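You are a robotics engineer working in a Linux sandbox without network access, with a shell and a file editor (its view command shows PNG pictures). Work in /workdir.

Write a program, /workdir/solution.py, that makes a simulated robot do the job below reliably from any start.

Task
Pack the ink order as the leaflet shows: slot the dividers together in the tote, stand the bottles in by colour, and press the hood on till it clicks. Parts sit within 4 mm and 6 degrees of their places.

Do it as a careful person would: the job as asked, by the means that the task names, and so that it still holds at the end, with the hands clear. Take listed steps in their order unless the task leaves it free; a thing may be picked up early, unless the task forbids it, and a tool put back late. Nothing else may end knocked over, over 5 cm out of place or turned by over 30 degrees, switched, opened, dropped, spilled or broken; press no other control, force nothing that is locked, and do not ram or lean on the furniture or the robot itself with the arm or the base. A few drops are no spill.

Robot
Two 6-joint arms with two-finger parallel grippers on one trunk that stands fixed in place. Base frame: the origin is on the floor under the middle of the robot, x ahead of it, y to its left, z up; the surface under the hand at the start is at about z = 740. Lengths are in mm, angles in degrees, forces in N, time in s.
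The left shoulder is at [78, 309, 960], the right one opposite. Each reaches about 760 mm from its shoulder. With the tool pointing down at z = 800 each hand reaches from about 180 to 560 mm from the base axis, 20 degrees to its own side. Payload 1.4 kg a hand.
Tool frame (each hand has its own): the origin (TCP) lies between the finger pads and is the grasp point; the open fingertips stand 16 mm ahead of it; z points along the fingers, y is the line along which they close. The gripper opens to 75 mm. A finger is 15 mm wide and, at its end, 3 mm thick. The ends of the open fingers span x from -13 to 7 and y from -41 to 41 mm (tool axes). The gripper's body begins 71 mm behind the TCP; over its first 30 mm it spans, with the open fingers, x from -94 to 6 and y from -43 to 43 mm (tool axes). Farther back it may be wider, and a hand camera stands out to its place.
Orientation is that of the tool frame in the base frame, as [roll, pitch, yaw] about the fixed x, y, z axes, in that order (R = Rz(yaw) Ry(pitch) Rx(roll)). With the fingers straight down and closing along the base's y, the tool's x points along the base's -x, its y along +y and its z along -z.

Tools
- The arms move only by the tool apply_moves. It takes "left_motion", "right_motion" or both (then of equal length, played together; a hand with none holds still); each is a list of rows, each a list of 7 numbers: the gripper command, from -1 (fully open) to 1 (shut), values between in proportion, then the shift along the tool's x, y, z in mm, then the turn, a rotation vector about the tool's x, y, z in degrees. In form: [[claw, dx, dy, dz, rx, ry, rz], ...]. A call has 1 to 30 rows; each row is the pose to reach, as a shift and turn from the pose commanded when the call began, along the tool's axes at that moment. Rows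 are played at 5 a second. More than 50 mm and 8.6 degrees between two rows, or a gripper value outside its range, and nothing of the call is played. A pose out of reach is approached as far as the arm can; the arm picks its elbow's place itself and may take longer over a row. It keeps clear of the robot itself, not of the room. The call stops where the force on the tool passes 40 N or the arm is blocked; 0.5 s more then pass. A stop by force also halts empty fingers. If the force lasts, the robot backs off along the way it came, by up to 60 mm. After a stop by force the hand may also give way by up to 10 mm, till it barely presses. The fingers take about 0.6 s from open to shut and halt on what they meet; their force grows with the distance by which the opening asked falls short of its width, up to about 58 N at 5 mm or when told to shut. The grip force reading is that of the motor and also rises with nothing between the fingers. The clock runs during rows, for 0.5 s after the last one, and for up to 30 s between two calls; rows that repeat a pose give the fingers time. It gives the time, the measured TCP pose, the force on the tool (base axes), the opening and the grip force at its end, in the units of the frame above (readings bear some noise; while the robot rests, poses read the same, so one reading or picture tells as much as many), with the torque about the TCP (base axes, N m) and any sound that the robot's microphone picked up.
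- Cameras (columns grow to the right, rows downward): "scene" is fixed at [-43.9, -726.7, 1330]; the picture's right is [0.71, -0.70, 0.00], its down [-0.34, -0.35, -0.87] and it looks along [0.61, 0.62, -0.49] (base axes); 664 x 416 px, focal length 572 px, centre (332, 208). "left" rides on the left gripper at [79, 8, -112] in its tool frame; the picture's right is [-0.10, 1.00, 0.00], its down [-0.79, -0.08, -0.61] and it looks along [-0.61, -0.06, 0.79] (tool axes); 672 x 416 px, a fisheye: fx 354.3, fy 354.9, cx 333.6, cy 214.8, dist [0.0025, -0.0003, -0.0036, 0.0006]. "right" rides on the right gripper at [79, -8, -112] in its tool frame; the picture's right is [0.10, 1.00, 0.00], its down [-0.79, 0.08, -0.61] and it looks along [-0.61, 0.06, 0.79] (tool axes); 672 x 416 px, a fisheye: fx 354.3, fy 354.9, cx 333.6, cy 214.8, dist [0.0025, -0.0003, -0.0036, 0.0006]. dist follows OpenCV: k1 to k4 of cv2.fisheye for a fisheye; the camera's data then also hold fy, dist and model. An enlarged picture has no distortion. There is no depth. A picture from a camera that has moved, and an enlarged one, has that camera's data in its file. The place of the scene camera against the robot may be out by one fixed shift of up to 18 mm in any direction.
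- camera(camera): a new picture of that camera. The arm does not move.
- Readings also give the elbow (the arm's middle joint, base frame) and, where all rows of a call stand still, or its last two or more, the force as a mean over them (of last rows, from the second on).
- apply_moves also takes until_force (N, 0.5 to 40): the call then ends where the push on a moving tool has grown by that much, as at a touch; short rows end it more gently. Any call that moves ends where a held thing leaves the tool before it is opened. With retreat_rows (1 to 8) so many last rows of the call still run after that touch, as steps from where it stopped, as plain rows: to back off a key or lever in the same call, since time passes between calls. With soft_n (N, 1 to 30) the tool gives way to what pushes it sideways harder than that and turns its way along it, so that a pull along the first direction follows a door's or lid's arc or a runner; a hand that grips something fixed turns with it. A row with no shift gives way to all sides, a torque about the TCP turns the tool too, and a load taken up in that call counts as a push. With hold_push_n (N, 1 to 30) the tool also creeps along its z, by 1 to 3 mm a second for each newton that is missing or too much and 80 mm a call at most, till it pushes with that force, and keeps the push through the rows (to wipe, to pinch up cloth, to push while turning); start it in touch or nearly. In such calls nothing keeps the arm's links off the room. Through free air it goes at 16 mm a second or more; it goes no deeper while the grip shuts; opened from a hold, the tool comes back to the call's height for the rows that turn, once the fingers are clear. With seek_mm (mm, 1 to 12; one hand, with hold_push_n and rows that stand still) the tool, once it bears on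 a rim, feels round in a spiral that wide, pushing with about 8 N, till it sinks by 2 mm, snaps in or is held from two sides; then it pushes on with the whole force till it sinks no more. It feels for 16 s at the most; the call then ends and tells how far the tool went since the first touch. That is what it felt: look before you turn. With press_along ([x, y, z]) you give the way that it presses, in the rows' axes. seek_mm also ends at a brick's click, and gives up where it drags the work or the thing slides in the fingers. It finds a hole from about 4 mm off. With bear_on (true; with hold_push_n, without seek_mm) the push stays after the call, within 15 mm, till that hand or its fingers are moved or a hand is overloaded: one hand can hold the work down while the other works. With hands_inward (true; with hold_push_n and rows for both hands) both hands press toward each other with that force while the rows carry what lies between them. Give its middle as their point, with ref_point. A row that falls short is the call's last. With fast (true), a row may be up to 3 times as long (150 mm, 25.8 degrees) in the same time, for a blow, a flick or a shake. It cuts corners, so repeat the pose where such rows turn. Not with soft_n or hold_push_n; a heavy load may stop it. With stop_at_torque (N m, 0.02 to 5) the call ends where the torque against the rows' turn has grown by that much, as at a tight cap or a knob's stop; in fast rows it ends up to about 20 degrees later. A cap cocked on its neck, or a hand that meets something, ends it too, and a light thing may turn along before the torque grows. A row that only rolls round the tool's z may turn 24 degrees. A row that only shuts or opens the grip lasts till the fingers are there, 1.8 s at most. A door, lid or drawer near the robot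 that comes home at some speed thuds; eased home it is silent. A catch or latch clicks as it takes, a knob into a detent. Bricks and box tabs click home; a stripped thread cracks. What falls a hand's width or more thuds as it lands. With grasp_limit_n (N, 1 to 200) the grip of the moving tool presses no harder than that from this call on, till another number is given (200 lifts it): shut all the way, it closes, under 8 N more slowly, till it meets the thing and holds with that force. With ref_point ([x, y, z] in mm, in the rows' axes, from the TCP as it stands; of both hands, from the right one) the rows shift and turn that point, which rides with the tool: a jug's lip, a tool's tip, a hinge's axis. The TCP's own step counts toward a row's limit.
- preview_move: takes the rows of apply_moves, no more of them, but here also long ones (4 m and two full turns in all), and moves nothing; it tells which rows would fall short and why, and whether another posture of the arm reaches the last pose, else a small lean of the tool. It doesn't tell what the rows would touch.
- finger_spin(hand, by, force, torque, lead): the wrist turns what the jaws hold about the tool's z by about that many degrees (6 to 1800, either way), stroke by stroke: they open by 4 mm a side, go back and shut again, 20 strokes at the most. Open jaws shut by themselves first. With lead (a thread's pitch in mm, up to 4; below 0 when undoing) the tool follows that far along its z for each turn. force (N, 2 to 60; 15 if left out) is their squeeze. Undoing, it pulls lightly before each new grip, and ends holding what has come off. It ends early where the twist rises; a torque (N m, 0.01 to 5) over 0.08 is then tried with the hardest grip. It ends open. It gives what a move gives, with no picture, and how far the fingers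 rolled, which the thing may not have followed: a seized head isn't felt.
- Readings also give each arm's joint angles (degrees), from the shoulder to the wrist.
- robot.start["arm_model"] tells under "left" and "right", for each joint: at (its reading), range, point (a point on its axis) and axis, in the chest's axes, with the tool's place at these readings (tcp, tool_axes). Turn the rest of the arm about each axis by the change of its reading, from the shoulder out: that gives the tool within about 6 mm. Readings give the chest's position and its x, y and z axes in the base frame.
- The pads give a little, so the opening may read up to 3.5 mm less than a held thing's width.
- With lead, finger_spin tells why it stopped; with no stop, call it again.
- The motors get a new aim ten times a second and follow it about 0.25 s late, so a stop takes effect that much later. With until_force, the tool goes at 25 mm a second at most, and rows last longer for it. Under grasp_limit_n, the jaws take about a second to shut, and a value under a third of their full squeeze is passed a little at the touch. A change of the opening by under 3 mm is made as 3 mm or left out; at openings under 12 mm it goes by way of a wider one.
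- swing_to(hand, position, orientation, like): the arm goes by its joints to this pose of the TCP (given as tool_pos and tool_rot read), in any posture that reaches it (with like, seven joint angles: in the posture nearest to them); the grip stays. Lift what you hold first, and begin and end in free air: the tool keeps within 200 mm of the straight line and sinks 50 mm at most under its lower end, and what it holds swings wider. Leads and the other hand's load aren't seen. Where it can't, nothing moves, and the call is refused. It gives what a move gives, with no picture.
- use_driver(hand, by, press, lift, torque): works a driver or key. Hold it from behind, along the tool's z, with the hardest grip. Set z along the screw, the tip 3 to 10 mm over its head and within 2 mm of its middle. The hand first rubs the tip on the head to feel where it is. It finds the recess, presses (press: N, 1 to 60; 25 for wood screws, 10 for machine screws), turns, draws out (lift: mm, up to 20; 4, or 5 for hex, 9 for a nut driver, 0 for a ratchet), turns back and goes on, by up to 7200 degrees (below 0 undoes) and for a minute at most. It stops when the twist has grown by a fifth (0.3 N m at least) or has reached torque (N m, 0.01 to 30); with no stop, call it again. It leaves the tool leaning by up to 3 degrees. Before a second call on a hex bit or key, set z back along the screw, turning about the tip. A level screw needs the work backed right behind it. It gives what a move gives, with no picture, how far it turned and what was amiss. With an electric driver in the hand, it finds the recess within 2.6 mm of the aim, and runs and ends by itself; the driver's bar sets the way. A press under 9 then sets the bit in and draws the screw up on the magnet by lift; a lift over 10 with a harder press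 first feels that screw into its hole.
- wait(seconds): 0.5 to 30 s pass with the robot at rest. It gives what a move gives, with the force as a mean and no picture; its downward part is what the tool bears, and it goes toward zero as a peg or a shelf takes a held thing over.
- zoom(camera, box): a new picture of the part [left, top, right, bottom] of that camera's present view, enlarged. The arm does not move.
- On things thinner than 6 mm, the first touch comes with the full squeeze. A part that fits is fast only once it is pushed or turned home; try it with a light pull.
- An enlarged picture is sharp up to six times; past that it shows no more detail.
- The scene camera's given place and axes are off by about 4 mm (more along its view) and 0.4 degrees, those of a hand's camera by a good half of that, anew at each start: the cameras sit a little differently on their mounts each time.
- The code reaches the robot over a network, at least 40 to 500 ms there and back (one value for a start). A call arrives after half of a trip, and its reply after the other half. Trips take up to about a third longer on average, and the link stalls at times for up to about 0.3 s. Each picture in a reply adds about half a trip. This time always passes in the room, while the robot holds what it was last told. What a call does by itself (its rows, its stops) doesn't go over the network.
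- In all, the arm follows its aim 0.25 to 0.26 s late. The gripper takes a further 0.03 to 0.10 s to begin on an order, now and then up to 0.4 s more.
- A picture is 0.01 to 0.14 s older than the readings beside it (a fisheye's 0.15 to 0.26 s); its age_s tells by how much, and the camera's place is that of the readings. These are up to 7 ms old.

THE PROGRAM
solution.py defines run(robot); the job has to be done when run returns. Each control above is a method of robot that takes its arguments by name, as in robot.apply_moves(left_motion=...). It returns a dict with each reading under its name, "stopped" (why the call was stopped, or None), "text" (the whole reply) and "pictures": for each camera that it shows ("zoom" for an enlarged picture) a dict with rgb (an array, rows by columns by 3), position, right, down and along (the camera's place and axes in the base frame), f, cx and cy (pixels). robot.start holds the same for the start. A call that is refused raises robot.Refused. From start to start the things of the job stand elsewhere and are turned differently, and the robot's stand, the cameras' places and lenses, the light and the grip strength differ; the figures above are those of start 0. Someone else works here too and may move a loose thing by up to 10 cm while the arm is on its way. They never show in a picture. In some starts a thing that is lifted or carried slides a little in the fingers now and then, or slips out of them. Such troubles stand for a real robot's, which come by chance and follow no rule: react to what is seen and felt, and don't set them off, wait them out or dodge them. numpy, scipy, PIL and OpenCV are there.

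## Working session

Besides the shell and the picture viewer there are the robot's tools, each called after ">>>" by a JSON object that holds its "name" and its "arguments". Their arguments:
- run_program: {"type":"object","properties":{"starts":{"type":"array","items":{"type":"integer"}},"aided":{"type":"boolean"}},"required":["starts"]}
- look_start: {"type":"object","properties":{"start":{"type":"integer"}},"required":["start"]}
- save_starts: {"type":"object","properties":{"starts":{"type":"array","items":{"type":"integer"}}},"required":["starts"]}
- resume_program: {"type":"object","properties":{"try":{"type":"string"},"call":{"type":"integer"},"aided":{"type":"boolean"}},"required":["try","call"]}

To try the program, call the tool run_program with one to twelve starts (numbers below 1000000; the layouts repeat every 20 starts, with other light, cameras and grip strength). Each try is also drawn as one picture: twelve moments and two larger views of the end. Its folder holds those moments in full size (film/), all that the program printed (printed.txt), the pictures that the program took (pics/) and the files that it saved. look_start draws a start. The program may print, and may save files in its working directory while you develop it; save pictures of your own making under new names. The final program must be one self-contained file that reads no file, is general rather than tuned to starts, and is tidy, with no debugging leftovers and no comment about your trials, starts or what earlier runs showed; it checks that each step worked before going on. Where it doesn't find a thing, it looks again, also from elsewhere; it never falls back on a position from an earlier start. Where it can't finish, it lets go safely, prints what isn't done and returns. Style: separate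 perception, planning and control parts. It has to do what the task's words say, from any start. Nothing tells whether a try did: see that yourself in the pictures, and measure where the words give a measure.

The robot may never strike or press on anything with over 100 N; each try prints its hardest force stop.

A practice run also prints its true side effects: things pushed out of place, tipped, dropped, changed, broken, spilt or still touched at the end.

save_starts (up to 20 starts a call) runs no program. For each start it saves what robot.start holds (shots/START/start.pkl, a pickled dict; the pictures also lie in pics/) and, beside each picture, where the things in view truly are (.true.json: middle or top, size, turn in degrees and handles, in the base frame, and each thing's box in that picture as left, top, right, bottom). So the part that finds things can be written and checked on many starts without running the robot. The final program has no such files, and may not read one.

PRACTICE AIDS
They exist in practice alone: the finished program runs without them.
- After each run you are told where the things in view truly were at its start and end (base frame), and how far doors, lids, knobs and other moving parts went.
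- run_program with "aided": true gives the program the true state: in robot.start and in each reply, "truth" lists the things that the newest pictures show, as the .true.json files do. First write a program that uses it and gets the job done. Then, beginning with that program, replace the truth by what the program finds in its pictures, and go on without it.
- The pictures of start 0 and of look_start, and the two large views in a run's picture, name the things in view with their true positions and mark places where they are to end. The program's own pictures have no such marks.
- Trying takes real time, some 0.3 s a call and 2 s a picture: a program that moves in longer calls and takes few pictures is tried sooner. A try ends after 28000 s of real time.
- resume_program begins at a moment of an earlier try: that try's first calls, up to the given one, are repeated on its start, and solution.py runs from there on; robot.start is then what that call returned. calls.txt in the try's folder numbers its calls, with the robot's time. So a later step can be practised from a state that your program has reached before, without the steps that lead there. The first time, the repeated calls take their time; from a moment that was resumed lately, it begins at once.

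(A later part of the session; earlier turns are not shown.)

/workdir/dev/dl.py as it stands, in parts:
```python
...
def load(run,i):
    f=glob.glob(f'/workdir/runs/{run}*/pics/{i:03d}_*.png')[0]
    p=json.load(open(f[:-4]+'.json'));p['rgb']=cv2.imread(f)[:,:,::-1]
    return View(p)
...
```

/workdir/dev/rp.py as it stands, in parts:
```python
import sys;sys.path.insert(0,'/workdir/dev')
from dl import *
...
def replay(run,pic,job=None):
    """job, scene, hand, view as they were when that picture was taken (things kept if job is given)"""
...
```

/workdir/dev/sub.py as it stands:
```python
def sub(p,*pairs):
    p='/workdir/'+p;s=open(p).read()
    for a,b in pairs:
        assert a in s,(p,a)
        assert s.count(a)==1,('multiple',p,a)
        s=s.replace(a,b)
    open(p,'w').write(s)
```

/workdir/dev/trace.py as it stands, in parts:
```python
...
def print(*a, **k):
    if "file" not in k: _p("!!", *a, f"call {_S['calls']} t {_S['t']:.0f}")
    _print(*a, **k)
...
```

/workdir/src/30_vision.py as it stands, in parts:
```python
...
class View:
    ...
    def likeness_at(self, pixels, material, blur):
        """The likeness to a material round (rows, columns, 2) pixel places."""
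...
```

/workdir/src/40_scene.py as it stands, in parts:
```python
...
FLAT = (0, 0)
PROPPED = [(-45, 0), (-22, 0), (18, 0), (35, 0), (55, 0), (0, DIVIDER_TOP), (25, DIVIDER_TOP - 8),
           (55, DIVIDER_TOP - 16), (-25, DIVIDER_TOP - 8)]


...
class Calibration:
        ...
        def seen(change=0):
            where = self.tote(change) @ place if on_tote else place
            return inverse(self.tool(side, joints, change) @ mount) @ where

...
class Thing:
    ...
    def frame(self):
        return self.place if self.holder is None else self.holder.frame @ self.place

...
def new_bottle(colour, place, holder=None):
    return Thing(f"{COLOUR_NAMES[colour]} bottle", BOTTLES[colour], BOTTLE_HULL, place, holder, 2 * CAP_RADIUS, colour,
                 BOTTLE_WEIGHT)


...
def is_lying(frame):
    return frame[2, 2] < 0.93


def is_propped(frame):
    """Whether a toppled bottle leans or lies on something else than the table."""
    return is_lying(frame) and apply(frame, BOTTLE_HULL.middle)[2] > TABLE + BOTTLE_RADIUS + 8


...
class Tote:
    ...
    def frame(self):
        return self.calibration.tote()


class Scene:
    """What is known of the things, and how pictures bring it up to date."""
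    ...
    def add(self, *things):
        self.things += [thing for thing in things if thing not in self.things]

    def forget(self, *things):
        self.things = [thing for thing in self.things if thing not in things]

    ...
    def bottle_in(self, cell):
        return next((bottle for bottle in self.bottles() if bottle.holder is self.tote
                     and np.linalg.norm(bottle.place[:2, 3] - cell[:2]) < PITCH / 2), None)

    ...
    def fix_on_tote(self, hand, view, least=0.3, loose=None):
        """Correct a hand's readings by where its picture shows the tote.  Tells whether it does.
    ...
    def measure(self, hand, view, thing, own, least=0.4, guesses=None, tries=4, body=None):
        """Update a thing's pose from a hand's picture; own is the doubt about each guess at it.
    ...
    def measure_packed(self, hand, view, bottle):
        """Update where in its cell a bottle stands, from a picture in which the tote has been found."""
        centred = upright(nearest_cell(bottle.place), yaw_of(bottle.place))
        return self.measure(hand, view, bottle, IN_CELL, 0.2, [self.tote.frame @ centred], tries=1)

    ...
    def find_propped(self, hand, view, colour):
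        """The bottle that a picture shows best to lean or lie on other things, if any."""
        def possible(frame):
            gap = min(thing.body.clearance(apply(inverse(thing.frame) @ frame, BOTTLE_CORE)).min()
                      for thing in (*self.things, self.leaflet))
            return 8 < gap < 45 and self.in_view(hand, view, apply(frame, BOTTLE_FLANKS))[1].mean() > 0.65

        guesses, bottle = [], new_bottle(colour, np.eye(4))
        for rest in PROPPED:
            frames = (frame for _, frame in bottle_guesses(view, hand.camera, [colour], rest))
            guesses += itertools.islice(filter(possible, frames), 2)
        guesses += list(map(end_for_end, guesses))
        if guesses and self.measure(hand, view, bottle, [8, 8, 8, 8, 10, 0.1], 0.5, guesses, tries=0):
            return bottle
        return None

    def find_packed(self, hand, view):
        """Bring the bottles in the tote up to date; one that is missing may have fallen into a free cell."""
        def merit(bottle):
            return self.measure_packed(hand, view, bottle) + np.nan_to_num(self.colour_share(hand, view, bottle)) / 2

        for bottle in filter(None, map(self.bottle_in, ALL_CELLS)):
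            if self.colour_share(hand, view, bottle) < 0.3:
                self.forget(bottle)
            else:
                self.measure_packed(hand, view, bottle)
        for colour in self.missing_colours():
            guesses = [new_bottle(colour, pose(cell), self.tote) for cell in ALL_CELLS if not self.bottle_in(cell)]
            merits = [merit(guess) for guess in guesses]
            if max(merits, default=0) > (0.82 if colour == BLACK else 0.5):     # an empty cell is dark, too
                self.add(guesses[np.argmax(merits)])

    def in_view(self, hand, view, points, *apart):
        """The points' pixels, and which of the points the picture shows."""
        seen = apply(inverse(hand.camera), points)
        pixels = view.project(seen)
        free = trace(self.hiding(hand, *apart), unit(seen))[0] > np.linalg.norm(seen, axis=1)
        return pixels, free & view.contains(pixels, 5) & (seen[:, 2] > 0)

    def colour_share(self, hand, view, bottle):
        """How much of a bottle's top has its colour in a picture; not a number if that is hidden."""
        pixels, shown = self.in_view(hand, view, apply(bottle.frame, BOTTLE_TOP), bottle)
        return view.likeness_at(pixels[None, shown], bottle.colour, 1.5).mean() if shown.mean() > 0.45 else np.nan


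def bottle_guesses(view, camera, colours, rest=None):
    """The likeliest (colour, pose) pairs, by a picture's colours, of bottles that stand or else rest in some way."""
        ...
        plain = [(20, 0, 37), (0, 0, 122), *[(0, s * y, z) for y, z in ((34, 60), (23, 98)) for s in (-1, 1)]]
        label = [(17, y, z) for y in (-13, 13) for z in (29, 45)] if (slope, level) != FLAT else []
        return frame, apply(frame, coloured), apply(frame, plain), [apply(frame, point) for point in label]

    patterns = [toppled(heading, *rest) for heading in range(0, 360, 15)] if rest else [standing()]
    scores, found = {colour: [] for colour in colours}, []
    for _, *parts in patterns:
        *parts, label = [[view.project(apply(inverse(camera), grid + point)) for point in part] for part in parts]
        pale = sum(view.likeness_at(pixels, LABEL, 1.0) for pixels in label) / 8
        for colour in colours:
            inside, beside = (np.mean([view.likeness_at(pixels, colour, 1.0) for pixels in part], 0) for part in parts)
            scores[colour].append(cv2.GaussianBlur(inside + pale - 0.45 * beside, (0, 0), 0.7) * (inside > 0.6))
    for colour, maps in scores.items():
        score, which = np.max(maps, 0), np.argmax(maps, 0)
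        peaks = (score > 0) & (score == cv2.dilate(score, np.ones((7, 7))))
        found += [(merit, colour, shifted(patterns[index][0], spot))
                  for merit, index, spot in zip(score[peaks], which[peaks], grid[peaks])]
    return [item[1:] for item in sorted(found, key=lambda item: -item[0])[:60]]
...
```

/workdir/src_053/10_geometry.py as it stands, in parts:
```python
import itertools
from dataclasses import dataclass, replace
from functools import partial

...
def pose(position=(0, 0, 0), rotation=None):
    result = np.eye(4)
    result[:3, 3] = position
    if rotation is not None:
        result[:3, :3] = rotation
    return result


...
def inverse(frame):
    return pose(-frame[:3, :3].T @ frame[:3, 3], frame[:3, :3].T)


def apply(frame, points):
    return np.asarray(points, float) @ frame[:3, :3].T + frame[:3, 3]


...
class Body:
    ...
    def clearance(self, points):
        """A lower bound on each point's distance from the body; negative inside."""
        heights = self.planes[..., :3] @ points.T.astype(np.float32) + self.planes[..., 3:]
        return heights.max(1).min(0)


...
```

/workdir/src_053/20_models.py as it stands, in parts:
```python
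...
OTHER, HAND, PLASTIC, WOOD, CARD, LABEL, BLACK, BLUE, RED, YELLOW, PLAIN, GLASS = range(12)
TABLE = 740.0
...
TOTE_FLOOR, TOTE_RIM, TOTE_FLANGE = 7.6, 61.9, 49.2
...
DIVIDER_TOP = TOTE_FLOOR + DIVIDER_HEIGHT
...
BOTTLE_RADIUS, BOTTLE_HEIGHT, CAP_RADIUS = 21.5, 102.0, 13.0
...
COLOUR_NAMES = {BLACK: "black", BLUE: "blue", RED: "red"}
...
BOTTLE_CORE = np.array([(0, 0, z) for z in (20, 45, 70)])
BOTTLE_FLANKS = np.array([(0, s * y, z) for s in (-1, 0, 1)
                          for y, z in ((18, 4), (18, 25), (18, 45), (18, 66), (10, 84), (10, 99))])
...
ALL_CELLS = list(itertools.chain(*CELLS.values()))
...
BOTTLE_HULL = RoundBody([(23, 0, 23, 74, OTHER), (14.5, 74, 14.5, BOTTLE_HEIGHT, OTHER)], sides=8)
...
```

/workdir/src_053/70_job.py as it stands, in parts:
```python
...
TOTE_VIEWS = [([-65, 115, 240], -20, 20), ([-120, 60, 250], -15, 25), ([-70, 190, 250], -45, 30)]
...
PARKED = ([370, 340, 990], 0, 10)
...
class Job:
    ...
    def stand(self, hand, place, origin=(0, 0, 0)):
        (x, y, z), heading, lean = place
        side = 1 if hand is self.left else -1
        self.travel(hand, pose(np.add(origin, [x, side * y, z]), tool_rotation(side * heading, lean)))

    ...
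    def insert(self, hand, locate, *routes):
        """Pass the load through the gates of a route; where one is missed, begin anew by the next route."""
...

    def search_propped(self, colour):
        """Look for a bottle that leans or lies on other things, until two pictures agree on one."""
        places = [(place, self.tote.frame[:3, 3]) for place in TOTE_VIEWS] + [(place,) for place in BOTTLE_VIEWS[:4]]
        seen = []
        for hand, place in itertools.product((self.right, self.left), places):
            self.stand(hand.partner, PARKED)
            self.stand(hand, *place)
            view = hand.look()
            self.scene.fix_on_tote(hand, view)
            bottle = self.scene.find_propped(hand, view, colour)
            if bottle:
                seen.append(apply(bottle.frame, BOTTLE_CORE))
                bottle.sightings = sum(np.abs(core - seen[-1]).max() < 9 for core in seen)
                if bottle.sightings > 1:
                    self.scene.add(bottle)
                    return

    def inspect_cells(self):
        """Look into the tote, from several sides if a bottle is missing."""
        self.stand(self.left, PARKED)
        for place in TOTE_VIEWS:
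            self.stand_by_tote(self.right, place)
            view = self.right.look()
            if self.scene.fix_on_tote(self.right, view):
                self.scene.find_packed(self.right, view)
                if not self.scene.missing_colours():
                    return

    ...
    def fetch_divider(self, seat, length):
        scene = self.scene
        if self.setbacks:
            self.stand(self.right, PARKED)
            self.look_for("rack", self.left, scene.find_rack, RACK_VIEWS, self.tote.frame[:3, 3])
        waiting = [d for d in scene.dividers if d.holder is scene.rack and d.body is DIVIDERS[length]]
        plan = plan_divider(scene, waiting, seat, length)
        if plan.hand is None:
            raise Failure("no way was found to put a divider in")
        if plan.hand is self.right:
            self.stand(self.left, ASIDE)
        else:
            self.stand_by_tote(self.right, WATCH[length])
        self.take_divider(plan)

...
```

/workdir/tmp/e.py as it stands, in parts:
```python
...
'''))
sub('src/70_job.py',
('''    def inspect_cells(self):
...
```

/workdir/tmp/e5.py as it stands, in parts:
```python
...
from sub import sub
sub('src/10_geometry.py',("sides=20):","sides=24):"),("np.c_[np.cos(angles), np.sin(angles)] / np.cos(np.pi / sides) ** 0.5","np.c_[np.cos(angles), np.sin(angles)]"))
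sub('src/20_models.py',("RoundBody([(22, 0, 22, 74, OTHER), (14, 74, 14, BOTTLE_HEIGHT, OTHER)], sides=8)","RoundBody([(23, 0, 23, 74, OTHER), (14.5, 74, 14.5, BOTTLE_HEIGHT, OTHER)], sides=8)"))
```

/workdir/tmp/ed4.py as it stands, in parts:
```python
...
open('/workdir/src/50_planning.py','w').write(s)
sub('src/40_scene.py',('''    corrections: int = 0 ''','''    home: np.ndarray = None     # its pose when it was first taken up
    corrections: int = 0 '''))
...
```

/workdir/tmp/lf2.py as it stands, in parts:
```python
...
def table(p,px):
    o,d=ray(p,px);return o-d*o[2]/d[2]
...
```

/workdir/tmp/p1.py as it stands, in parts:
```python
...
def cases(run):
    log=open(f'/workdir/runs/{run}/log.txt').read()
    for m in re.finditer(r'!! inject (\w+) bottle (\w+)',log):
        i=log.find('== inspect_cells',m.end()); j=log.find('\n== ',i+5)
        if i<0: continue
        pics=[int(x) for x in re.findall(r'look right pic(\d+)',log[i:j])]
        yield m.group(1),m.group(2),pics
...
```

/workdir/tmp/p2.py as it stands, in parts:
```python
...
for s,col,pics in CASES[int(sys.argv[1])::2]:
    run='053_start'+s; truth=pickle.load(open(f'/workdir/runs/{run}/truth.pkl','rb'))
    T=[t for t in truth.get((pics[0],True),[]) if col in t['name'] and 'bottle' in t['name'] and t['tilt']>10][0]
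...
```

```bash
cd /workdir && cp src_053/30_vision.py src/30_vision.py && python - <<'E'
import sys;sys.path.insert(0,'dev')
from sub import sub
sub('src/40_scene.py',("""        pale = sum(view.likeness_at(pixels, LABEL, 1.0) for pixels in label) / 8
""","""        pale = sum(view.likeness_at(pixels, LABEL, 1.0) - view.likeness_at(pixels, BLACK, 1.0) for pixels in label) / 8
"""))
E
cat > tmp/p3.py <<'E'
import sys,re;sys.path.insert(0,'/workdir/dev')
from rp import *
import rp,dl
exec(open('/workdir/tmp/var.py').read(),dl.__dict__) if len(sys.argv)>2 else None
NAME={v:k for k,v in COLOUR_NAMES.items()}
CASES=[('14','black',[98,99,100]),('11','black',[125,126,127]),('5','black',[115,116]),('1','black',[121,122,123]),('17','black',[118,119,120]),('19','black',[123,124,125]),('19','blue',[207,208,209]),('13','black',[104]),('16','black',[77]),('3','red',[267,268,269]),('0','black',[122,123,124]),('8','black',[98,99,100]),('7','black',[122,123,124]),('1','blue',[215,216,217])]
for s,col,pics in CASES[int(sys.argv[1])::2]:
    run='053_start'+s; truth=pickle.load(open(f'/workdir/runs/{run}/truth.pkl','rb'))
    T=[t for t in truth.get((pics[0],True),[]) if col in t['name'] and 'bottle' in t['name'] and (t['tilt']>10 or t['centre'][2]>810)]
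    job=None;out=[]
    for pic in pics:
        job,sc,hand,view=replay(run,pic,job);sc.fix_on_tote(hand,view);t=time.process_time()
        b=sc.find_propped(hand,view,NAME[col])
        out.append('none' if not b else f'{np.round(b.middle-(T[0]["centre"] if T else 0)).astype(int)} {np.round(b.frame[:3,2],1)}')
    print(s,col,out,f'{time.process_time()-t:.0f}s',flush=True)
E
cat > tmp/p3.sh <<'E'
export OMP_NUM_THREADS=1; cd /workdir; (python tmp/p3.py 0 $1 > tmp/p1a.txt 2>&1 & python tmp/p3.py 1 $1 > tmp/p1b.txt 2>&1; wait); cat tmp/p1a.txt tmp/p1b.txt | cut -c1-200
E
bash tmp/p3.sh; grep -n "def fits_around" -A14 src/30_vision.py; grep -n "def search_body" -A36 src/30_vision.py
```

```text
14 black ['[127 107  -3] [-0.2  1.   0.1]', '[170  42  -4] [ 0.8 -0.6  0. ]', '[1 5 1] [ 0.7 -0.   0.7]'] 9s
5 black ['[-8 -6 -1] [0.1 0.8 0.7]', '[-8 -6 -1] [0.1 0.8 0.7]'] 12s
17 black ['[ 0  1 -2] [0.8 0.1 0.6]', '[ 1  2 -4] [0.8 0.2 0.6]', '[ 0  4 -3] [0.8 0.2 0.6]'] 9s
19 blue ['[ 6 -1  0] [ 0.8 -0.3  0.6]', '[ 7  1 -1] [ 0.8 -0.3  0.6]', '[ 6  1 -1] [ 0.8 -0.3  0.6]'] 10s
16 black ['[-8 -6  7] [ 0.9 -0.   0.3]'] 9s
0 black ['none', 'none', 'none'] 12s
7 black ['none', 'none', 'none'] 9s
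11 black ['[ -6 -36  55] [ 0.2  0.6 -0.8]', '[-2 -2  0] [ 0.6 -0.1  0.8]', '[ 16  47 -22] [ 0.4  0.9 -0.4]'] 10s
1 black ['[ 9  5 -3] [-0.2  0.7  0.6]', 'none', '[ 9  8 -5] [-0.2  0.8  0.6]'] 10s
19 black ['[ 6 -3 -2] [-0.1 -1.  -0.1]', '[ 8 -2 -3] [-0.1 -1.  -0.1]', '[ 6 -6  2] [-0.1 -1.  -0.1]'] 11s
13 black ['[ 39 -22  54] [ 0.7 -0.7  0.1]'] 11s
3 red ['none', 'none', 'none'] 13s
8 black ['none', 'none', 'none'] 10s
1 blue ['none', 'none', '[455 154 749] [ 0.8  0.2 -0.6]'] 9s
215:def fits_around(view, body, expected, spread, others, centre):
216-    """Fits from the few best poses that many random guesses about a centre slide to."""
217-    edges = EdgeSet(view, [(body, centre), *others], 0, 18.0, 5.0)
218-    if len(edges.points) < 8:
219-        return []
220-    prior, slopes, home = np.linalg.inv(spread), edges.slopes(centre), offset(centre, expected)
221-    sizes = np.geomspace(0.25, 1.6, 60)[:, None]
222-    steps = sizes * np.random.default_rng(0).multivariate_normal(np.zeros(6), spread, len(sizes))
223-    for blur in (3.5, 2.8, 2.2, 1.7, 1.3, 1.0, 1.0):
224-        information, wish = edges.equations(steps @ slopes, slopes, blur)
225-        steps += np.linalg.solve(information + prior, (wish + (home - steps) @ prior)[..., None])[..., 0]
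226-    scores = edges.support(steps @ slopes, 1.0).sum(1) - 0.5 * np.sum((steps - home) @ prior * (steps - home), 1)
227-    chosen = []
228-    for step in steps[np.argsort(-scores)]:
229-        if all(np.abs((step - other) @ slopes / edges.scale).max() > 3 for other in chosen):
257:def search_body(view, body, expected, spread, others=(), step=9.0, seed=0):
258-    """A rough pose from the colours alone: rounds of random guesses, each about the last one's best."""
259-    random = np.random.default_rng(seed)
260-    prior, cloud, mean = np.linalg.inv(spread), spread, np.zeros(6)
261-    for blur in (12, 9, 7, 5, 4, 3, 3, 2, 2, 2):
262-        frame = nudge(expected, mean)
263-        points, materials, weights = colour_probes(view, body, frame, others, step)
264-        if len(points) < 10:
265-            break
266-        steps = random.multivariate_normal(mean, cloud, 240)
267-        turns = Rotation.from_rotvec(steps[:, 3:], degrees=True).as_matrix()
268-        pixels = view.project(apply(expected, points @ turns.transpose(0, 2, 1) + steps[:, None, :3]))
269-        score = -0.002 * np.sum(steps @ prior * steps, 1)
270-        for material in np.unique(materials):
271-            mine = materials == material
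272-            share = weights[mine] / np.sqrt(mine.sum() * len(mine))
273-            score += view.likeness_at(pixels[:, mine], material, blur) @ share
274-        best = steps[np.argsort(-score)[:24]]
275-        cloud = 0.3 * cloud + 0.7 * (best - mean).T @ (best - mean) / len(best)
276-        mean = best.mean(0)
277-    return nudge(expected, mean)
278-
279-
280-def find_body(view, body, expected, spread, others=(), enough=0.5, tries=4, marker=None):
281-    """Fit a body near where it is expected, and failing that wherever its colours show it to be."""
282-    near = best = fit_body(view, body, expected, spread, others)
283-    marker, fits = marker or body, []
284-    for seed in range(tries):
285-        if seed == 0:
286-            fits = fits_around(view, body, expected, spread, others, expected)
287-        elif best.support < enough or best.points < 30:
288-            start = search_body(view, marker, expected, spread, others, min(9, marker.radius / 10), seed)
289-            fits = [fit_body(view, body, expected, spread, others, start=start),
290-                    *fits_around(view, body, expected, spread / 4, others, start)]
291-        best = max([best, *fits], key=lambda found: found.worth)
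292-    return best if best.worth > 1.08 * near.worth else near
```

```bash
cd /workdir && cat > tmp/var.py <<'E'
PROPPED = [(-45, 0), (-22, 0), (18, 0), (35, 0), (55, 0), (0, DIVIDER_TOP), (25, DIVIDER_TOP - 12), (50, DIVIDER_TOP - 30), (-25, DIVIDER_TOP - 8), (0,DIVIDER_TOP+30)]
def find_propped(self, hand, view, colour):
    def possible(frame):
        gap = min(thing.body.clearance(apply(inverse(thing.frame) @ frame, BOTTLE_CORE)).min()
                  for thing in (*self.things, self.leaflet))
        return 8 < gap < 45 and self.in_view(hand, view, apply(frame, BOTTLE_FLANKS))[1].mean() > 0.65
    guesses = []
    for rest in PROPPED:
        frames = (frame for _, frame in bottle_guesses(view, hand.camera, [colour], rest))
        guesses += itertools.islice(filter(possible, frames), 3)
    res=[]
    for g in guesses+list(map(end_for_end, guesses)):
        b=new_bottle(colour,np.eye(4))
        s=self.measure(hand, view, b, [8, 8, 8, 8, 10, 0.1], 0.42, [g], tries=0)
        if s: res.append((s,b))
    res.sort(key=lambda r:-r[0]);seen=[]
    for s,b in res:
        if all(np.abs(b.middle-m).max()>10 for m in seen) and len(seen)<3:
            seen.append(b.middle);print(f'   s{s:.2f}',np.round(b.middle),np.round(b.frame[:3,2],1),possible(b.frame),f'share{self.colour_share(hand,view,b):.2f}',end=';')
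    print()
    res=[r for r in res if possible(r[1].frame)]
    return res[0][1] if res else None
Scene.find_propped=find_propped
E
sed -i 's/cut -c1-200/cut -c1-250/' tmp/p3.sh; bash tmp/p3.sh v
```

```text
   s0.50 [625.  73. 833.] [-0.2  1.   0.1] False sharenan;   s0.45 [643.  61. 857.] [0.2 0.9 0.4] False sharenan;   s0.44 [486. -33. 848.] [0.9 0.1 0.4] True share0.78;
   s0.81 [499. -28. 835.] [0.7 0.  0.7] True share0.81;   s0.55 [478. -29. 822.] [-0.6  0.  -0.8] False share0.75;   s0.52 [484. -31. 848.] [0.9 0.  0.5] True share0.86;
   s0.73 [498. -29. 837.] [ 0.7 -0.   0.7] True share0.60;   s0.52 [474. -33. 819.] [-0.8 -0.1 -0.6] False share0.51;   s0.44 [529.  60. 872.] [0.5 0.9 0. ] False sharenan;
14 black ['[-11   2  11] [0.9 0.1 0.4]', '[ 2  7 -2] [0.7 0.  0.7]', '[1 6 0] [ 0.7 -0.   0.7]'] 12s
   s0.76 [ 483. -154.  786.] [0.1 0.8 0.7] True share0.99;   s0.45 [ 484. -173.  758.] [-0.  -0.7 -0.8] True share0.59;   s0.45 [ 612. -181.  864.] [ 0.1 -1.  -0.1] True share0.35;
   s0.73 [ 483. -154.  786.] [0.1 0.8 0.7] True share0.98;   s0.50 [ 599. -143.  836.] [ 0.3 -0.9 -0.3] True share0.07;   s0.43 [588. -80. 836.] [ 0.7 -0.7 -0. ] True share0.57;
5 black ['[-8 -6 -1] [0.1 0.8 0.7]', '[-8 -6 -1] [0.1 0.8 0.7]'] 13s
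   s0.76 [417. -35. 784.] [0.8 0.1 0.6] True share0.94;   s0.54 [396. -38. 765.] [-0.8 -0.1 -0.6] True share0.50;   s0.50 [431. -20. 765.] [ 0.3  0.4 -0.8] True share0.89;
   s0.78 [418. -34. 782.] [0.8 0.2 0.6] True share0.86;   s0.54 [396. -38. 767.] [-0.8 -0.2 -0.6] True share0.50;
   s0.78 [417. -32. 783.] [0.8 0.2 0.6] True share0.71;   s0.54 [393. -33. 762.] [-0.8 -0.2 -0.5] True share0.49;   s0.53 [464.  38. 835.] [ 0.2  0.9 -0.4] True share0.42;
17 black ['[ 0  1 -2] [0.8 0.1 0.6]', '[ 1  2 -4] [0.8 0.2 0.6]', '[ 0  4 -3] [0.8 0.2 0.6]'] 10s
   s0.71 [470. -30. 785.] [ 0.8 -0.3  0.6] True share0.71;   s0.50 [449. -22. 769.] [-0.8  0.3 -0.6] True share0.32;
   s0.72 [471. -28. 783.] [ 0.8 -0.3  0.6] True share0.59;   s0.49 [449. -23. 773.] [-0.7  0.3 -0.6] True share0.39;   s0.45 [453. -16. 751.] [-0.8  0.2 -0.6] True share0.46;
   s0.73 [470. -28. 785.] [ 0.8 -0.3  0.6] True share0.72;   s0.51 [449. -20. 768.] [-0.8  0.3 -0.6] True share0.31;
19 blue ['[ 6 -1  0] [ 0.8 -0.3  0.6]', '[ 7  1 -2] [ 0.8 -0.3  0.6]', '[6 1 0] [ 0.8 -0.3  0.6]'] 11s
   s0.59 [552. -39. 847.] [ 0.9 -0.1  0.4] True share0.67;   s0.53 [527. -35. 835.] [-0.9  0.1 -0.4] True share0.53;   s0.43 [617.  18. 841.] [-0.3  1.   0.1] False sharenan;
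16 black ['[-5 -5  6] [ 0.9 -0.1  0.4]'] 11s
   s0.46 [ 585. -123.  818.] [ 0.6 -0.1 -0.8] False share0.88;   s0.45 [620. -82. 844.] [-0.3 -1.   0.1] True share0.82;   s0.45 [ 616. -156.  784.] [ 0.7 -0.  -0.7] True share0.73;
   s0.43 [603. -68. 843.] [ 0.3 -0.9 -0.4] True share0.74;   s0.43 [ 606. -143.  779.] [ 0.7  0.  -0.7] True share0.60;   s0.42 [512.  -9. 867.] [-0.7  0.7  0. ] True share0.78;
   s0.49 [604. 389. 854.] [ 0.9 -0.4  0.3] False sharenan;   s0.48 [489. -76. 832.] [ 0.4  0.8 -0.5] False share0.32;   s0.47 [589. 340. 853.] [ 0.9 -0.3  0.4] False sharenan;
0 black ['[125 -19 -27] [-0.3 -1.   0.1]', '[108  -5 -28] [ 0.3 -0.9 -0.4]', '[12 72 -2] [ 0.   1.  -0.1]'] 11s
   s0.49 [ 684. -104.  831.] [ 0.8 -0.4 -0.5] False sharenan;
   s0.55 [478. 216. 786.] [ 0.1  0.8 -0.7] True share0.68;   s0.46 [ 651. -119.  836.] [ 0.7  0.7 -0.4] False sharenan;   s0.44 [497. -24. 866.] [-0.2 -1.  -0.1] True share0.57;
   s0.45 [ 641. -166.  878.] [-0.3  0.9  0.2] True share0.16;   s0.44 [519. -15. 864.] [-0.5 -0.9  0. ] True share0.69;   s0.44 [517. -60. 869.] [-0.3 -1.   0. ] True share0.73;
7 black ['none', '[-259  -85  764] [ 0.1  0.8 -0.7]', '[ -96 -467  856] [-0.3  0.9  0.2]'] 11s
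   s0.49 [502. 118. 783.] [0.  0.9 0.5] True share0.27;   s0.43 [421. -30. 788.] [0.8 0.1 0.7] True share0.85;
   s0.72 [422. -30. 791.] [ 0.6 -0.1  0.8] True share0.81;   s0.45 [434. -25. 786.] [-0.4 -0.3  0.9] False share0.82;   s0.44 [547. -12. 829.] [ 0.8  0.1 -0.5] False sharenan;
   s0.54 [440.  19. 769.] [ 0.4  0.9 -0.4] False share0.73;   s0.44 [436. -68. 834.] [ 0.4  0.8 -0.4] True share0.51;
11 black ['[ 78 146  -8] [0.  0.9 0.5]', '[-2 -2  0] [ 0.6 -0.1  0.8]', '[ 12 -40  43] [ 0.4  0.8 -0.4]'] 11s
   s0.72 [ 474. -144.  784.] [-0.2  0.7  0.6] True share0.99;   s0.58 [ 481. -167.  756.] [ 0.1 -0.8 -0.6] True share0.80;   s0.49 [ 568. -100.  838.] [-0.6 -0.2  0.8] True share0.70;
   s0.64 [ 710. -228.  766.] [ 0.8 -0.2 -0.6] True share0.38;   s0.52 [ 691. -226.  784.] [-0.7  0.2  0.7] True share0.31;   s0.44 [527.  15. 867.] [-0.8  0.5  0. ] True share0.73;
   s0.76 [ 474. -141.  783.] [-0.2  0.8  0.6] True share0.83;   s0.55 [ 478. -162.  767.] [ 0.2 -0.7 -0.7] True share0.89;   s0.53 [657. -92. 856.] [0.2 0.9 0.5] True share0.00;
1 black ['[ 9  5 -3] [-0.2  0.7  0.6]', '[245 -79 -21] [ 0.8 -0.2 -0.6]', '[ 9  8 -4] [-0.2  0.8  0.6]'] 10s
   s0.71 [528. -91. 837.] [-0.1 -1.  -0.1] True share0.97;   s0.49 [527. -64. 837.] [0. 1. 0.] True share0.79;   s0.46 [ 703. -276.  781.] [ 0.6 -0.2 -0.7] True share0.72;
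   s0.73 [529. -90. 835.] [-0.1 -1.  -0.1] True share0.95;   s0.57 [529. -65. 843.] [0.1 1.  0.1] True share0.68;   s0.50 [ 678. -212.  846.] [-0.2 -1.   0. ] True share0.58;
   s0.77 [526. -94. 840.] [-0.1 -1.  -0.1] True share0.96;   s0.63 [ 743. -156.  856.] [0.2 0.9 0.5] False sharenan;   s0.51 [525. -62. 852.] [-0.   0.9  0.4] True share0.25;
19 black ['[ 7 -3 -1] [-0.1 -1.  -0.1]', '[ 8 -2 -3] [-0.1 -1.  -0.1]', '[ 5 -6  2] [-0.1 -1.  -0.1]'] 10s
   s0.57 [ 684. -198.  841.] [ 0.7 -0.7  0.1] False sharenan;   s0.47 [ 689. -245.  859.] [0.5 0.7 0.5] False sharenan;   s0.45 [ 663. -176.  838.] [-0.8  0.6 -0.1] False share0.33;
13 black ['[-11 -74   1] [ 0.8 -0.  -0.6]'] 11s
   s0.58 [541. -60. 864.] [ 1.  -0.1 -0.1] True share0.71;
   s0.55 [628. -45. 831.] [ 0.8  0.2 -0.5] True share0.57;   s0.48 [ 615. -189.  820.] [ 0.7  0.1 -0.7] True share0.19;   s0.44 [549. -54. 858.] [ 1.   0.1 -0.2] True share0.50;
   s0.48 [ 626. -215.  815.] [ 0.5  0.4 -0.7] False share0.25;
3 red ['[541 -60 864] [ 1.  -0.1 -0.1]', '[628 -45 831] [ 0.8  0.2 -0.5]', 'none'] 11s

   s0.46 [665. -57. 833.] [ 0.7 -0.7 -0. ] False sharenan;   s0.44 [623. -62. 852.] [-0.  -0.9  0.3] False share0.07;   s0.44 [621. -38. 846.] [ 0.2  0.9 -0.3] True share0.44;
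   s0.44 [550.  41. 838.] [ 0.6  0.7 -0.4] True sharenan;
8 black ['none', '[146  66  -7] [ 0.2  0.9 -0.3]', '[ 75 145 -15] [ 0.6  0.7 -0.4]'] 12s


   s0.57 [ 746. -217.  771.] [ 0.8  0.2 -0.6] False share0.15;
1 blue ['none', 'none', 'none'] 10s
```

```bash
cd /workdir && cat > tmp/p4.py <<'E'
import sys,re;sys.path.insert(0,'/workdir/dev')
from rp import *
def cases(run):
    log=open(f'/workdir/runs/{run}/log.txt').read()
    for m in re.finditer(r'!! inject (\w+) bottle (\w+)',log):
        i=log.find('== inspect_cells',m.end()); j=log.find('\n== ',i+5)
        if i<0: continue
        pics=[int(x) for x in re.findall(r'look right pic(\d+)',log[i:j])]
        if len(pics)>1: yield m.group(1),m.group(2),pics
for s in sys.argv[1:]:
    run='053_start'+s
    for col,kind,pics in cases(run):
        job=None;real={};empty={}
        for pic in pics:
            job,sc,hand,view=replay(run,pic,job);sc.fix_on_tote(hand,view)
            def merit(b): return sc.measure_packed(hand, view, b) + np.nan_to_num(sc.colour_share(hand, view, b)) / 2
            for cell in ALL_CELLS:
                b=sc.bottle_in(cell)
                if b:
                    sc.forget(b);real.setdefault((b.name[:3],cell[:2]),[]).append(round(merit(new_bottle(b.colour,pose(cell),sc.tote)),2));sc.add(b)
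                else: empty.setdefault(cell[:2],[]).append(round(merit(new_bottle(BLACK,pose(cell),sc.tote)),2))
        print(s,col,kind,'real',*[f'{k[0]}{np.array(v)}' for k,v in real.items() if sorted(v)[-2]<(.95 if k[0]=='bla' else .7)],f'of {len(real)} | empty',*[f'{k}{np.array(v)}' for k,v in empty.items() if max(v)>.72],flush=True)
E
export OMP_NUM_THREADS=1; (python tmp/p4.py 0 3 5 7 8 1 > tmp/p1a.txt 2>&1 & python tmp/p4.py 11 13 14 16 17 19 > tmp/p1b.txt 2>&1; wait); cat tmp/p1a.txt tmp/p1b.txt | cut -c1-260
```

```text
0 black top real bla[0.5  0.76 0.85] bla[0.9  1.08 0.67] bla[0.88 1.05 0.7 ] of 3 | empty (50.0, -25.0)[0.47 0.74 0.34] (50.0, -75.0)[0.6  0.75 0.35]
3 blue lean real of 6 | empty (-50.0, -25.0)[0.63 0.82 0.69] (-50.0, -75.0)[0.63 0.75 0.57]
3 red top real bla[0.84 0.83 0.88] bla[0.03 0.08 0.13] bla[0.77 1.08 0.06] blu[0.   0.   0.07] red[0.67 0.4  0.  ] of 10 | empty (-50.0, -75.0)[0.69 0.84 0.6 ]
5 black lean real of 3 | empty (50.0, -75.0)[0.56 0.88]
7 black top real bla[0.85 1.08 0.79] of 3 | empty
8 black top real bla[0.89 1.04 0.84] of 1 | empty (-50.0, -75.0)[0.81 0.31 0.71]
8 red lean real bla[0.91 0.75 0.93] bla[0.85 1.03 0.88] of 3 | empty (50.0, -75.0)[0.5  0.74 0.37]
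8 blue lean real bla[0.87 1.03 0.86] of 4 | empty
1 black lean real of 2 | empty
1 blue lean real of 6 | empty
11 black lean real bla[0.94 0.99 0.91] bla[0.8  1.01 0.84] of 2 | empty (50.0, -25.0)[0.38 0.75 0.38]
14 black top real bla[0.92 1.02 0.88] of 2 | empty (0, -75.0)[0.57 0.79 0.32] (50.0, -25.0)[0.47 0.75 0.4 ]
17 black lean real of 2 | empty
19 black top real of 2 | empty
19 blue lean real of 4 | empty
19 red lean real red[0.93 0.   0.  ] of 9 | empty
```

```bash
cd /workdir && sed -n 1,22p src/10_geometry.py && python - <<'E'
import sys;sys.path.insert(0,'dev')
from sub import sub
sub('src/40_scene.py',
("""PROPPED = [(-45, 0), (-22, 0), (18, 0), (35, 0), (55, 0), (0, DIVIDER_TOP), (25, DIVIDER_TOP - 8),
           (55, DIVIDER_TOP - 16), (-25, DIVIDER_TOP - 8)]
""","""PROPPED = [(-45, 0), (-22, 0), (18, 0), (35, 0), (55, 0), (-25, DIVIDER_TOP - 8), (0, DIVIDER_TOP),
           (25, DIVIDER_TOP - 12), (50, DIVIDER_TOP - 30), (90, DIVIDER_TOP - 12), (0, TOTE_FLOOR + BOTTLE_HEIGHT)]
"""),
('''    """Whether a toppled bottle leans or lies on something else than the table."""
    return is_lying(frame) and apply(frame, BOTTLE_HULL.middle)[2] > TABLE + BOTTLE_RADIUS + 8
''','''    """Whether a bottle rests on something else than the table or the tote's floor."""
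    resting = BOTTLE_RADIUS if is_lying(frame) else BOTTLE_HEIGHT / 2 + 2 * TOTE_FLOOR
    return apply(frame, BOTTLE_HULL.middle)[2] > TABLE + resting + 8
'''),
("itertools.islice(filter(possible, frames), 2)","itertools.islice(filter(possible, frames), 3)"),
("[8, 8, 8, 8, 10, 0.1], 0.5, guesses","[8, 8, 8, 8, 10, 0.1], 0.56, guesses"),
('''    def find_packed(self, hand, view):
        """Bring the bottles in the tote up to date; one that is missing may have fallen into a free cell."""
''','''    def find_packed(self, hand, view, hints):
        """Bring the bottles in the tote up to date; one that is missing may have fallen into a free cell.

        hints adds up, from picture to picture, what speaks for a colour in a cell.
        """
'''),
("""            guesses = [new_bottle(colour, pose(cell), self.tote) for cell in ALL_CELLS if not self.bottle_in(cell)]
            merits = [merit(guess) for guess in guesses]
            if max(merits, default=0) > (0.82 if colour == BLACK else 0.5):     # an empty cell is dark, too
                self.add(guesses[np.argmax(merits)])
""","""            guesses = {(colour, cell): new_bottle(colour, pose(cell), self.tote)
                       for cell in ALL_CELLS if not self.bottle_in(cell)}
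            for key, guess in guesses.items():
                hints[key] += max(merit(guess) - (0.72 if colour == BLACK else 0.32), 0)    # an empty cell is dark, too
            best = max(guesses, key=hints.get, default=None)
            if hints[best] > 0.2:
                self.add(guesses[best])
"""))
sub('src/70_job.py',
('''    def search_propped(self, colour):
        """Look for a bottle that leans or lies on other things, until two pictures agree on one."""
''','''    def search_propped(self, colour, pictures=None):
        """Look for a bottle that rests on other things, until two pictures agree on one or so many are taken."""
'''),
("in itertools.product((self.right, self.left), places):","in itertools.islice(itertools.product((self.right, self.left), places), pictures):"),
("""        self.stand(self.left, PARKED)
        for place in TOTE_VIEWS:
""","""        hints = Counter()
        self.stand(self.left, PARKED)
        for place in TOTE_VIEWS:
"""),
("self.scene.find_packed(self.right, view)","self.scene.find_packed(self.right, view, hints)"),
("""        if self.setbacks:
            self.inspect_cells()
""","""        if self.setbacks:
            self.search_propped(colour, len(TOTE_VIEWS))
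            self.inspect_cells()
"""))
sub('src/10_geometry.py',("import itertools\n","import itertools\nfrom collections import Counter\n"))
E
grep -n "TOTE_FLOOR *[,=].*=\|^TOTE_FLOOR" src/20_models.py; bash tmp/p3.sh
```

```text
import itertools
from dataclasses import dataclass, replace
from functools import partial

import cv2
import numpy as np
from scipy.ndimage import distance_transform_edt
from scipy.optimize import differential_evolution
from scipy.spatial import ConvexHull
from scipy.spatial.transform import Rotation

# =============================================================================
# Geometry.  Lengths are in mm, angles in degrees, poses are 4 x 4 matrices.
# =============================================================================

UP = np.array([0.0, 0.0, 1.0])


def turn(vector):
    """Rotation matrix of a rotation vector."""
    return cv2.Rodrigues(np.radians(np.asarray(vector, float)))[0]

11:TOTE_FLOOR, TOTE_RIM, TOTE_FLANGE = 7.6, 61.9, 49.2
14 black ['none', '[ 2  7 -2] [0.7 0.  0.7]', '[1 6 0] [ 0.7 -0.   0.7]'] 12s
5 black ['[-8 -6 -1] [0.1 0.8 0.7]', '[-8 -6 -1] [0.1 0.8 0.7]'] 12s
17 black ['[ 0  1 -2] [0.8 0.1 0.6]', '[ 1  2 -4] [0.8 0.2 0.6]', '[ 0  4 -3] [0.8 0.2 0.6]'] 12s
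19 blue ['[ 6 -1  0] [ 0.8 -0.3  0.6]', '[ 7  1 -2] [ 0.8 -0.3  0.6]', '[6 1 0] [ 0.8 -0.3  0.6]'] 12s
16 black ['[-5 -5  6] [ 0.9 -0.1  0.4]'] 11s
0 black ['none', 'none', '[ -6 -11   0] [-0. -0.  1.]'] 11s
7 black ['none', 'none', 'none'] 12s
11 black ['none', '[-2 -2  0] [ 0.6 -0.1  0.8]', 'none'] 12s
1 black ['[ 9  5 -3] [-0.2  0.7  0.6]', 'none', '[ 9  8 -4] [-0.2  0.8  0.6]'] 12s
19 black ['[ 7 -3 -1] [-0.1 -1.  -0.1]', '[ 8 -2 -3] [-0.1 -1.  -0.1]', '[ 6 -6  2] [-0.1 -1.  -0.1]'] 12s
13 black ['[ 37 -22  55] [ 0.7 -0.7  0.1]'] 12s
3 red ['[541 -60 864] [ 1.  -0.1 -0.1]', 'none', 'none'] 11s
8 black ['[ 0 -3  5] [-0. -0.  1.]', 'none', '[ 3 -1 -3] [0.  0.1 1. ]'] 11s
1 blue ['none', 'none', 'none'] 10s
```

```bash
cd /workdir && i=$(grep -n '!! inject' runs/053_start11/log.txt | tail -1 | cut -d: -f1); tail -n +$i runs/053_start11/log.txt | grep -E "^(==|!!|  propped|  packed|  bottles| plan)" | cut -c1-200 | head -50; echo; i=$(grep -n '!! inject' runs/053_start17/log.txt | tail -1 | cut -d: -f1); tail -n +$i runs/053_start17/log.txt | grep -E "^(==|!!| plan)" | cut -c1-200 | head -50; sed -n 176,234p src/50_planning.py
```

```text
!! inject black bottle lean [-155 37 15]
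!! Setback with the black bottles: the black bottle slipped out of the fingers. call 261 t 470
== let_go call 261 t 470
== survey_bottles call 261 t 470
  bottles red[596 -238] bla[511 -382] blu[357 -121] blu[500 -245] blu[619 -504] red[511 -316] red[493 -505] red[599 -422] blu[320 -335] 11
  bottles blu[357 -121] blu[320 -335] red[509 -315] blu[616 -502] bla[509 -381] blu[499 -245] red[597 -422] red[491 -503] red[595 -239] 11
  bottles red[595 -239] bla[510 -381] blu[499 -245] blu[356 -117] blu[321 -335] red[493 -503] blu[617 -500] red[509 -315] red[598 -421] 11
  bottles blu[356 -117] blu[500 -245] blu[323 -335] bla[511 -379] red[510 -314] blu[615 -496] red[597 -419] red[494 -501] red[595 -239] 11
  bottles blu[500 -245] bla[511 -379] blu[615 -496] red[597 -419] red[595 -239] blu[358 -120] blu[322 -335] red[512 -315] red[496 -503] 11
  bottles blu[358 -120] bla[510 -382] blu[499 -246] blu[319 -337] red[510 -316] red[596 -239] red[493 -506] blu[619 -503] red[600 -423] 11
  bottles bla[510 -382] red[493 -506] blu[619 -503] red[600 -423] blu[497 -246] blu[355 -120] red[507 -317] blu[317 -334] red[593 -241] 11
== inspect_cells call 275 t 525
  packed bla[-0.5 0.2 0.0] bla[-0.7 1.7 0.1]
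  packed bla[-1.0 1.0 -0.0] bla[-0.2 1.3 0.1]
  packed bla[-0.6 0.7 0.1] bla[-0.2 1.6 0.3]
== survey_bottles call 282 t 553
  bottles bla[510 -382] red[493 -506] blu[619 -503] red[600 -423] blu[497 -246] blu[355 -120] red[507 -317] blu[317 -334] red[593 -241] bla~[692 -104] 12
  bottles bla[510 -382] red[493 -506] blu[619 -503] red[600 -423] blu[497 -246] blu[355 -120] red[507 -317] blu[317 -334] red[593 -241] bla~[712 -147] 12
 plan black bottle right g0 lean28 cost23 from[511 -382] to[531 -88 748] tilt0
== take_bottle black bottle call 286 t 561
== take_bottle done: black bottle in tote frame [-21.2 -323.5 -0.7 -0.0 0.0 -8.9] base [503.8 -386.2 739.3]
== set_bottle call 305 t 609
 plan none
 plan plan_raising none
 plan plan_clearing red bottle right g0 lean25 cost1 from[593 -241] to[360 84 740] tilt0
== take_bottle red bottle call 314 t 629
== take_bottle done: red bottle in tote frame [63.3 -181.7 -1.4 0.0 0.0 11.1] base [590.8 -246.6 738.6]
== set_down call 320 t 646
 plan none
 plan plan_raising none
 plan plan_clearing none
!! Setback with the black bottles: no way was found to put a black bottle in. call 325 t 660
== let_go call 325 t 660
== survey_bottles call 325 t 660
  bottles red[361 86] bla~[712 -147] blu[496 -247] blu[612 -506] red[506 -318] red[487 -506] red[594 -425] blu[355 -121] blu[316 -336] 12
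== inspect_cells call 327 t 671
  packed bla[-1.0 -2.0 -0.1] bla[-1.4 -0.8 -0.2] bla[-0.9 -0.5 0.0]
 plan none
 plan plan_raising none
 plan plan_clearing none
!! Setback with the black bottles: no way was found to put a black bottle in. call 329 t 677
== let_go call 329 t 677
== survey_bottles call 329 t 677
  bottles red[361 86] bla~[712 -147] blu[496 -248] blu[354 -122] blu[612 -505] red[506 -318] red[487 -506] red[594 -425] blu[316 -337] 12
== inspect_cells call 331 t 686
  packed bla[-1.2 -2.3 -0.2] bla[-1.4 -1.2 -0.3] bla[-0.9 -0.9 -0.0]
 plan none
 plan plan_raising none
 plan plan_clearing none
!! Setback with the black bottles: no way was found to put a black bottle in. call 333 t 693

!! inject blue bottle top [36 -80 131]
!! Setback with the blue bottles: the blue bottle slipped out of the fingers. call 394 t 870
== let_go call 394 t 870
== survey_bottles call 394 t 870
== inspect_cells call 408 t 914
 plan blue bottle right g0 lean45 cost28 from[498 -179] to[581 23 748] tilt0
== take_bottle blue bottle call 410 t 919
== take_bottle done: blue bottle in tote frame [-38.6 -173.9 -0.2 -0.0 0.0 18.9] base [495.9 -177.9 739.8]
== set_bottle call 422 t 946
 plan plan_centring blue bottle right g0 lean48 cost37 from[582 26] to[582 26 748] tilt0
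== take_bottle blue bottle call 441 t 974
== take_bottle done: blue bottle in tote frame [51.4 27.8 8.0 -0.0 -0.0 28.8] base [582.0 25.9 748.0]
== set_bottle call 449 t 987
 plan plan_centring blue bottle right g0 lean48 cost36 from[583 25] to[583 25 748] tilt0
== take_bottle blue bottle call 460 t 1000
== take_bottle done: blue bottle in tote frame [52.1 27.2 8.1 -0.0 0.0 28.8] base [582.8 25.4 748.1]
== set_bottle call 467 t 1010
 plan blue bottle right g0 lean40 cost40 from[348 -163] to[582 -27 748] tilt0
== take_bottle blue bottle call 478 t 1022
== take_bottle done: blue bottle in tote frame [-189.9 -157.8 -4.9 0.0 0.0 18.8] base [344.6 -164.6 735.1]
== set_bottle call 496 t 1058
 plan blue bottle right g0 lean48 cost30 from[699 -343] to[481 21 748] tilt0
== take_bottle blue bottle call 507 t 1077
== take_bottle done: blue bottle in tote frame [159.2 -342.6 -2.0 0.0 -0.0 -11.2] base [697.4 -342.1 738.0]
== set_bottle call 533 t 1128
 plan plan_centring blue bottle right g0 lean40 cost39 from[479 18] to[479 18 748] tilt0
== take_bottle blue bottle call 546 t 1150
== take_bottle done: blue bottle in tote frame [-51.7 22.2 7.7 -0.0 -0.0 38.8] base [479.2 18.4 747.7]
== set_bottle call 558 t 1168
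 plan none
 plan plan_raising none
 plan plan_clearing red bottle right g0 lean33 cost4 from[623 -183] to[410 -476 740] tilt0
== take_bottle red bottle call 573 t 1187
== take_bottle done: red bottle in tote frame [84.8 -185.1 -0.8 -0.0 -0.0 8.8] base [620.1 -185.9 739.2]
== set_down call 583 t 1212
 plan none
 plan plan_raising none
 plan plan_clearing none
!! Setback with the blue bottles: no way was found to put a blue bottle in. call 588 t 1226
== let_go call 588 t 1226
== survey_bottles call 588 t 1226
== inspect_cells call 590 t 1239
 plan none
 plan plan_raising none
 plan plan_clearing none
!! Setback with the blue bottles: no way was found to put a blue bottle in. call 592 t 1246
== let_go call 592 t 1246
== survey_bottles call 592 t 1246
== inspect_cells call 594 t 1262
 plan none
def plan_route(scene, sources, stops, goals, hold, *relay_holds):
    """A bottle's transfer to a goal, or first to a stop on the table if that is better.

    A hold is a list of grips and the opening for them.
    """
    transfers = partial(plan_transfers, scene, BOTTLE_HANDS)
    direct = cheapest(*transfers(sources, goals, *hold))
    if direct.cost < RELAY_COST + 40:
        return direct
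    onward = [cheapest(row).cost + RELAY_COST for row in transfers(stops, goals, *hold)]
    return cheapest([direct], *([replace(first, cost=first.cost + rest) for first, rest in zip(row, onward)]
                                for way in (hold, *relay_holds) for row in transfers(sources, stops, *way)))


def free_spots(scene, radius, *apart):
    """Places on the table with nothing within a radius."""
    spots = np.array([(x, y, TABLE) for x in range(360, 561, 50) for y in range(-476, 477, 56)], float)
    gaps = [body.clearance(apply(inverse(frame), spots + 10 * UP)) for body, frame in obstacles(scene, *apart)]
    return spots[np.min(gaps, 0) > radius]


def plan_set_down(scene, hand):
    """A pose for what a hand holds: a bottle stands or else lies on a free spot, other things go where they were."""
    load, options = hand.load, []
    for spot in free_spots(scene, BOTTLE_RADIUS + 26, load) if load.colour in BOTTLES else ():
        options += alike(pose(spot), range(0, 360, 15), 0.1 * np.linalg.norm(spot - load.middle))
        options += [(lying(spot + BOTTLE_RADIUS * UP, heading) @ upright([0, 0, -50], side), 500)
                    for heading in range(0, 360, 30) for side in (0, 180)]
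    home = shifted(load.home, RACK_BARS * UP) if load in scene.dividers else load.home     # over its groove
    end = End(load, options or alike(home, (0, 180)), TABLE + 50)
    costs, goals = rate_end(scene, hand, end, [(inverse(load.place), 0)], hand.opening)
    if np.isinf(costs[0]):
        raise Failure(f"there is no place to set the {load.name} down")
    return goals[0]


def plan_divider(scene, dividers, seat, length):
    """A divider is gripped on its top edge between the slots, by fingers that lean along it.

    Far away it may be let go once it is in its guides, and go in leaning toward the robot.
    """
    spots = {LONG: {-85: 12, -70: 9, -25: 0, -12: 3, 0: 8, 12: 3, 25: 0}, SHORT: {-60: 11, -50: 9, -3: 0}}[length]
    grips = [(pose([x, 0, DIVIDER_HEIGHT - 10], tool_rotation(0, lean)), cost + 0.5 * abs(lean - 20))
             for x, cost in spots.items() for lean in np.arange(5, 71, 2.5)]
    endings = [(0, 0, 0), (18, 0, 20), (34, 0, 30)]
    if length == LONG:
        endings += [(42, 0, 36)] + [(45, s * roll, 36 + 5 * roll) for roll in (4, 8, 10, 12) for s in (-1, 1)]
    options = [(frame @ pose([0, 0, height], turn([roll, 0, 0])), cost) for height, roll, cost in endings
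               for frame, _ in alike(scene.tote.frame @ seat, (0, 180))]
    goal = End(None, options, TABLE + (TOTE_RIM if length == LONG else DIVIDER_TOP) + 5)
    sources = [End(divider, alike(divider.frame, (0, 180)), divider.frame[2, 3] + 20) for divider in dividers]
    return cheapest(*plan_transfers(scene, {"left": 0, "right": 25}, sources, [goal], grips, DIVIDER_OPENING))


def standing_end(bottle, position, yaws=range(-90, 91, 10)):
    in_tote = position[2] > TABLE + TOTE_FLOOR / 2 and (bottle is None or bottle.holder is not None)
    return End(bottle, alike(pose(position), yaws), TABLE + (DIVIDER_TOP + 10 if in_tote else 20))
```

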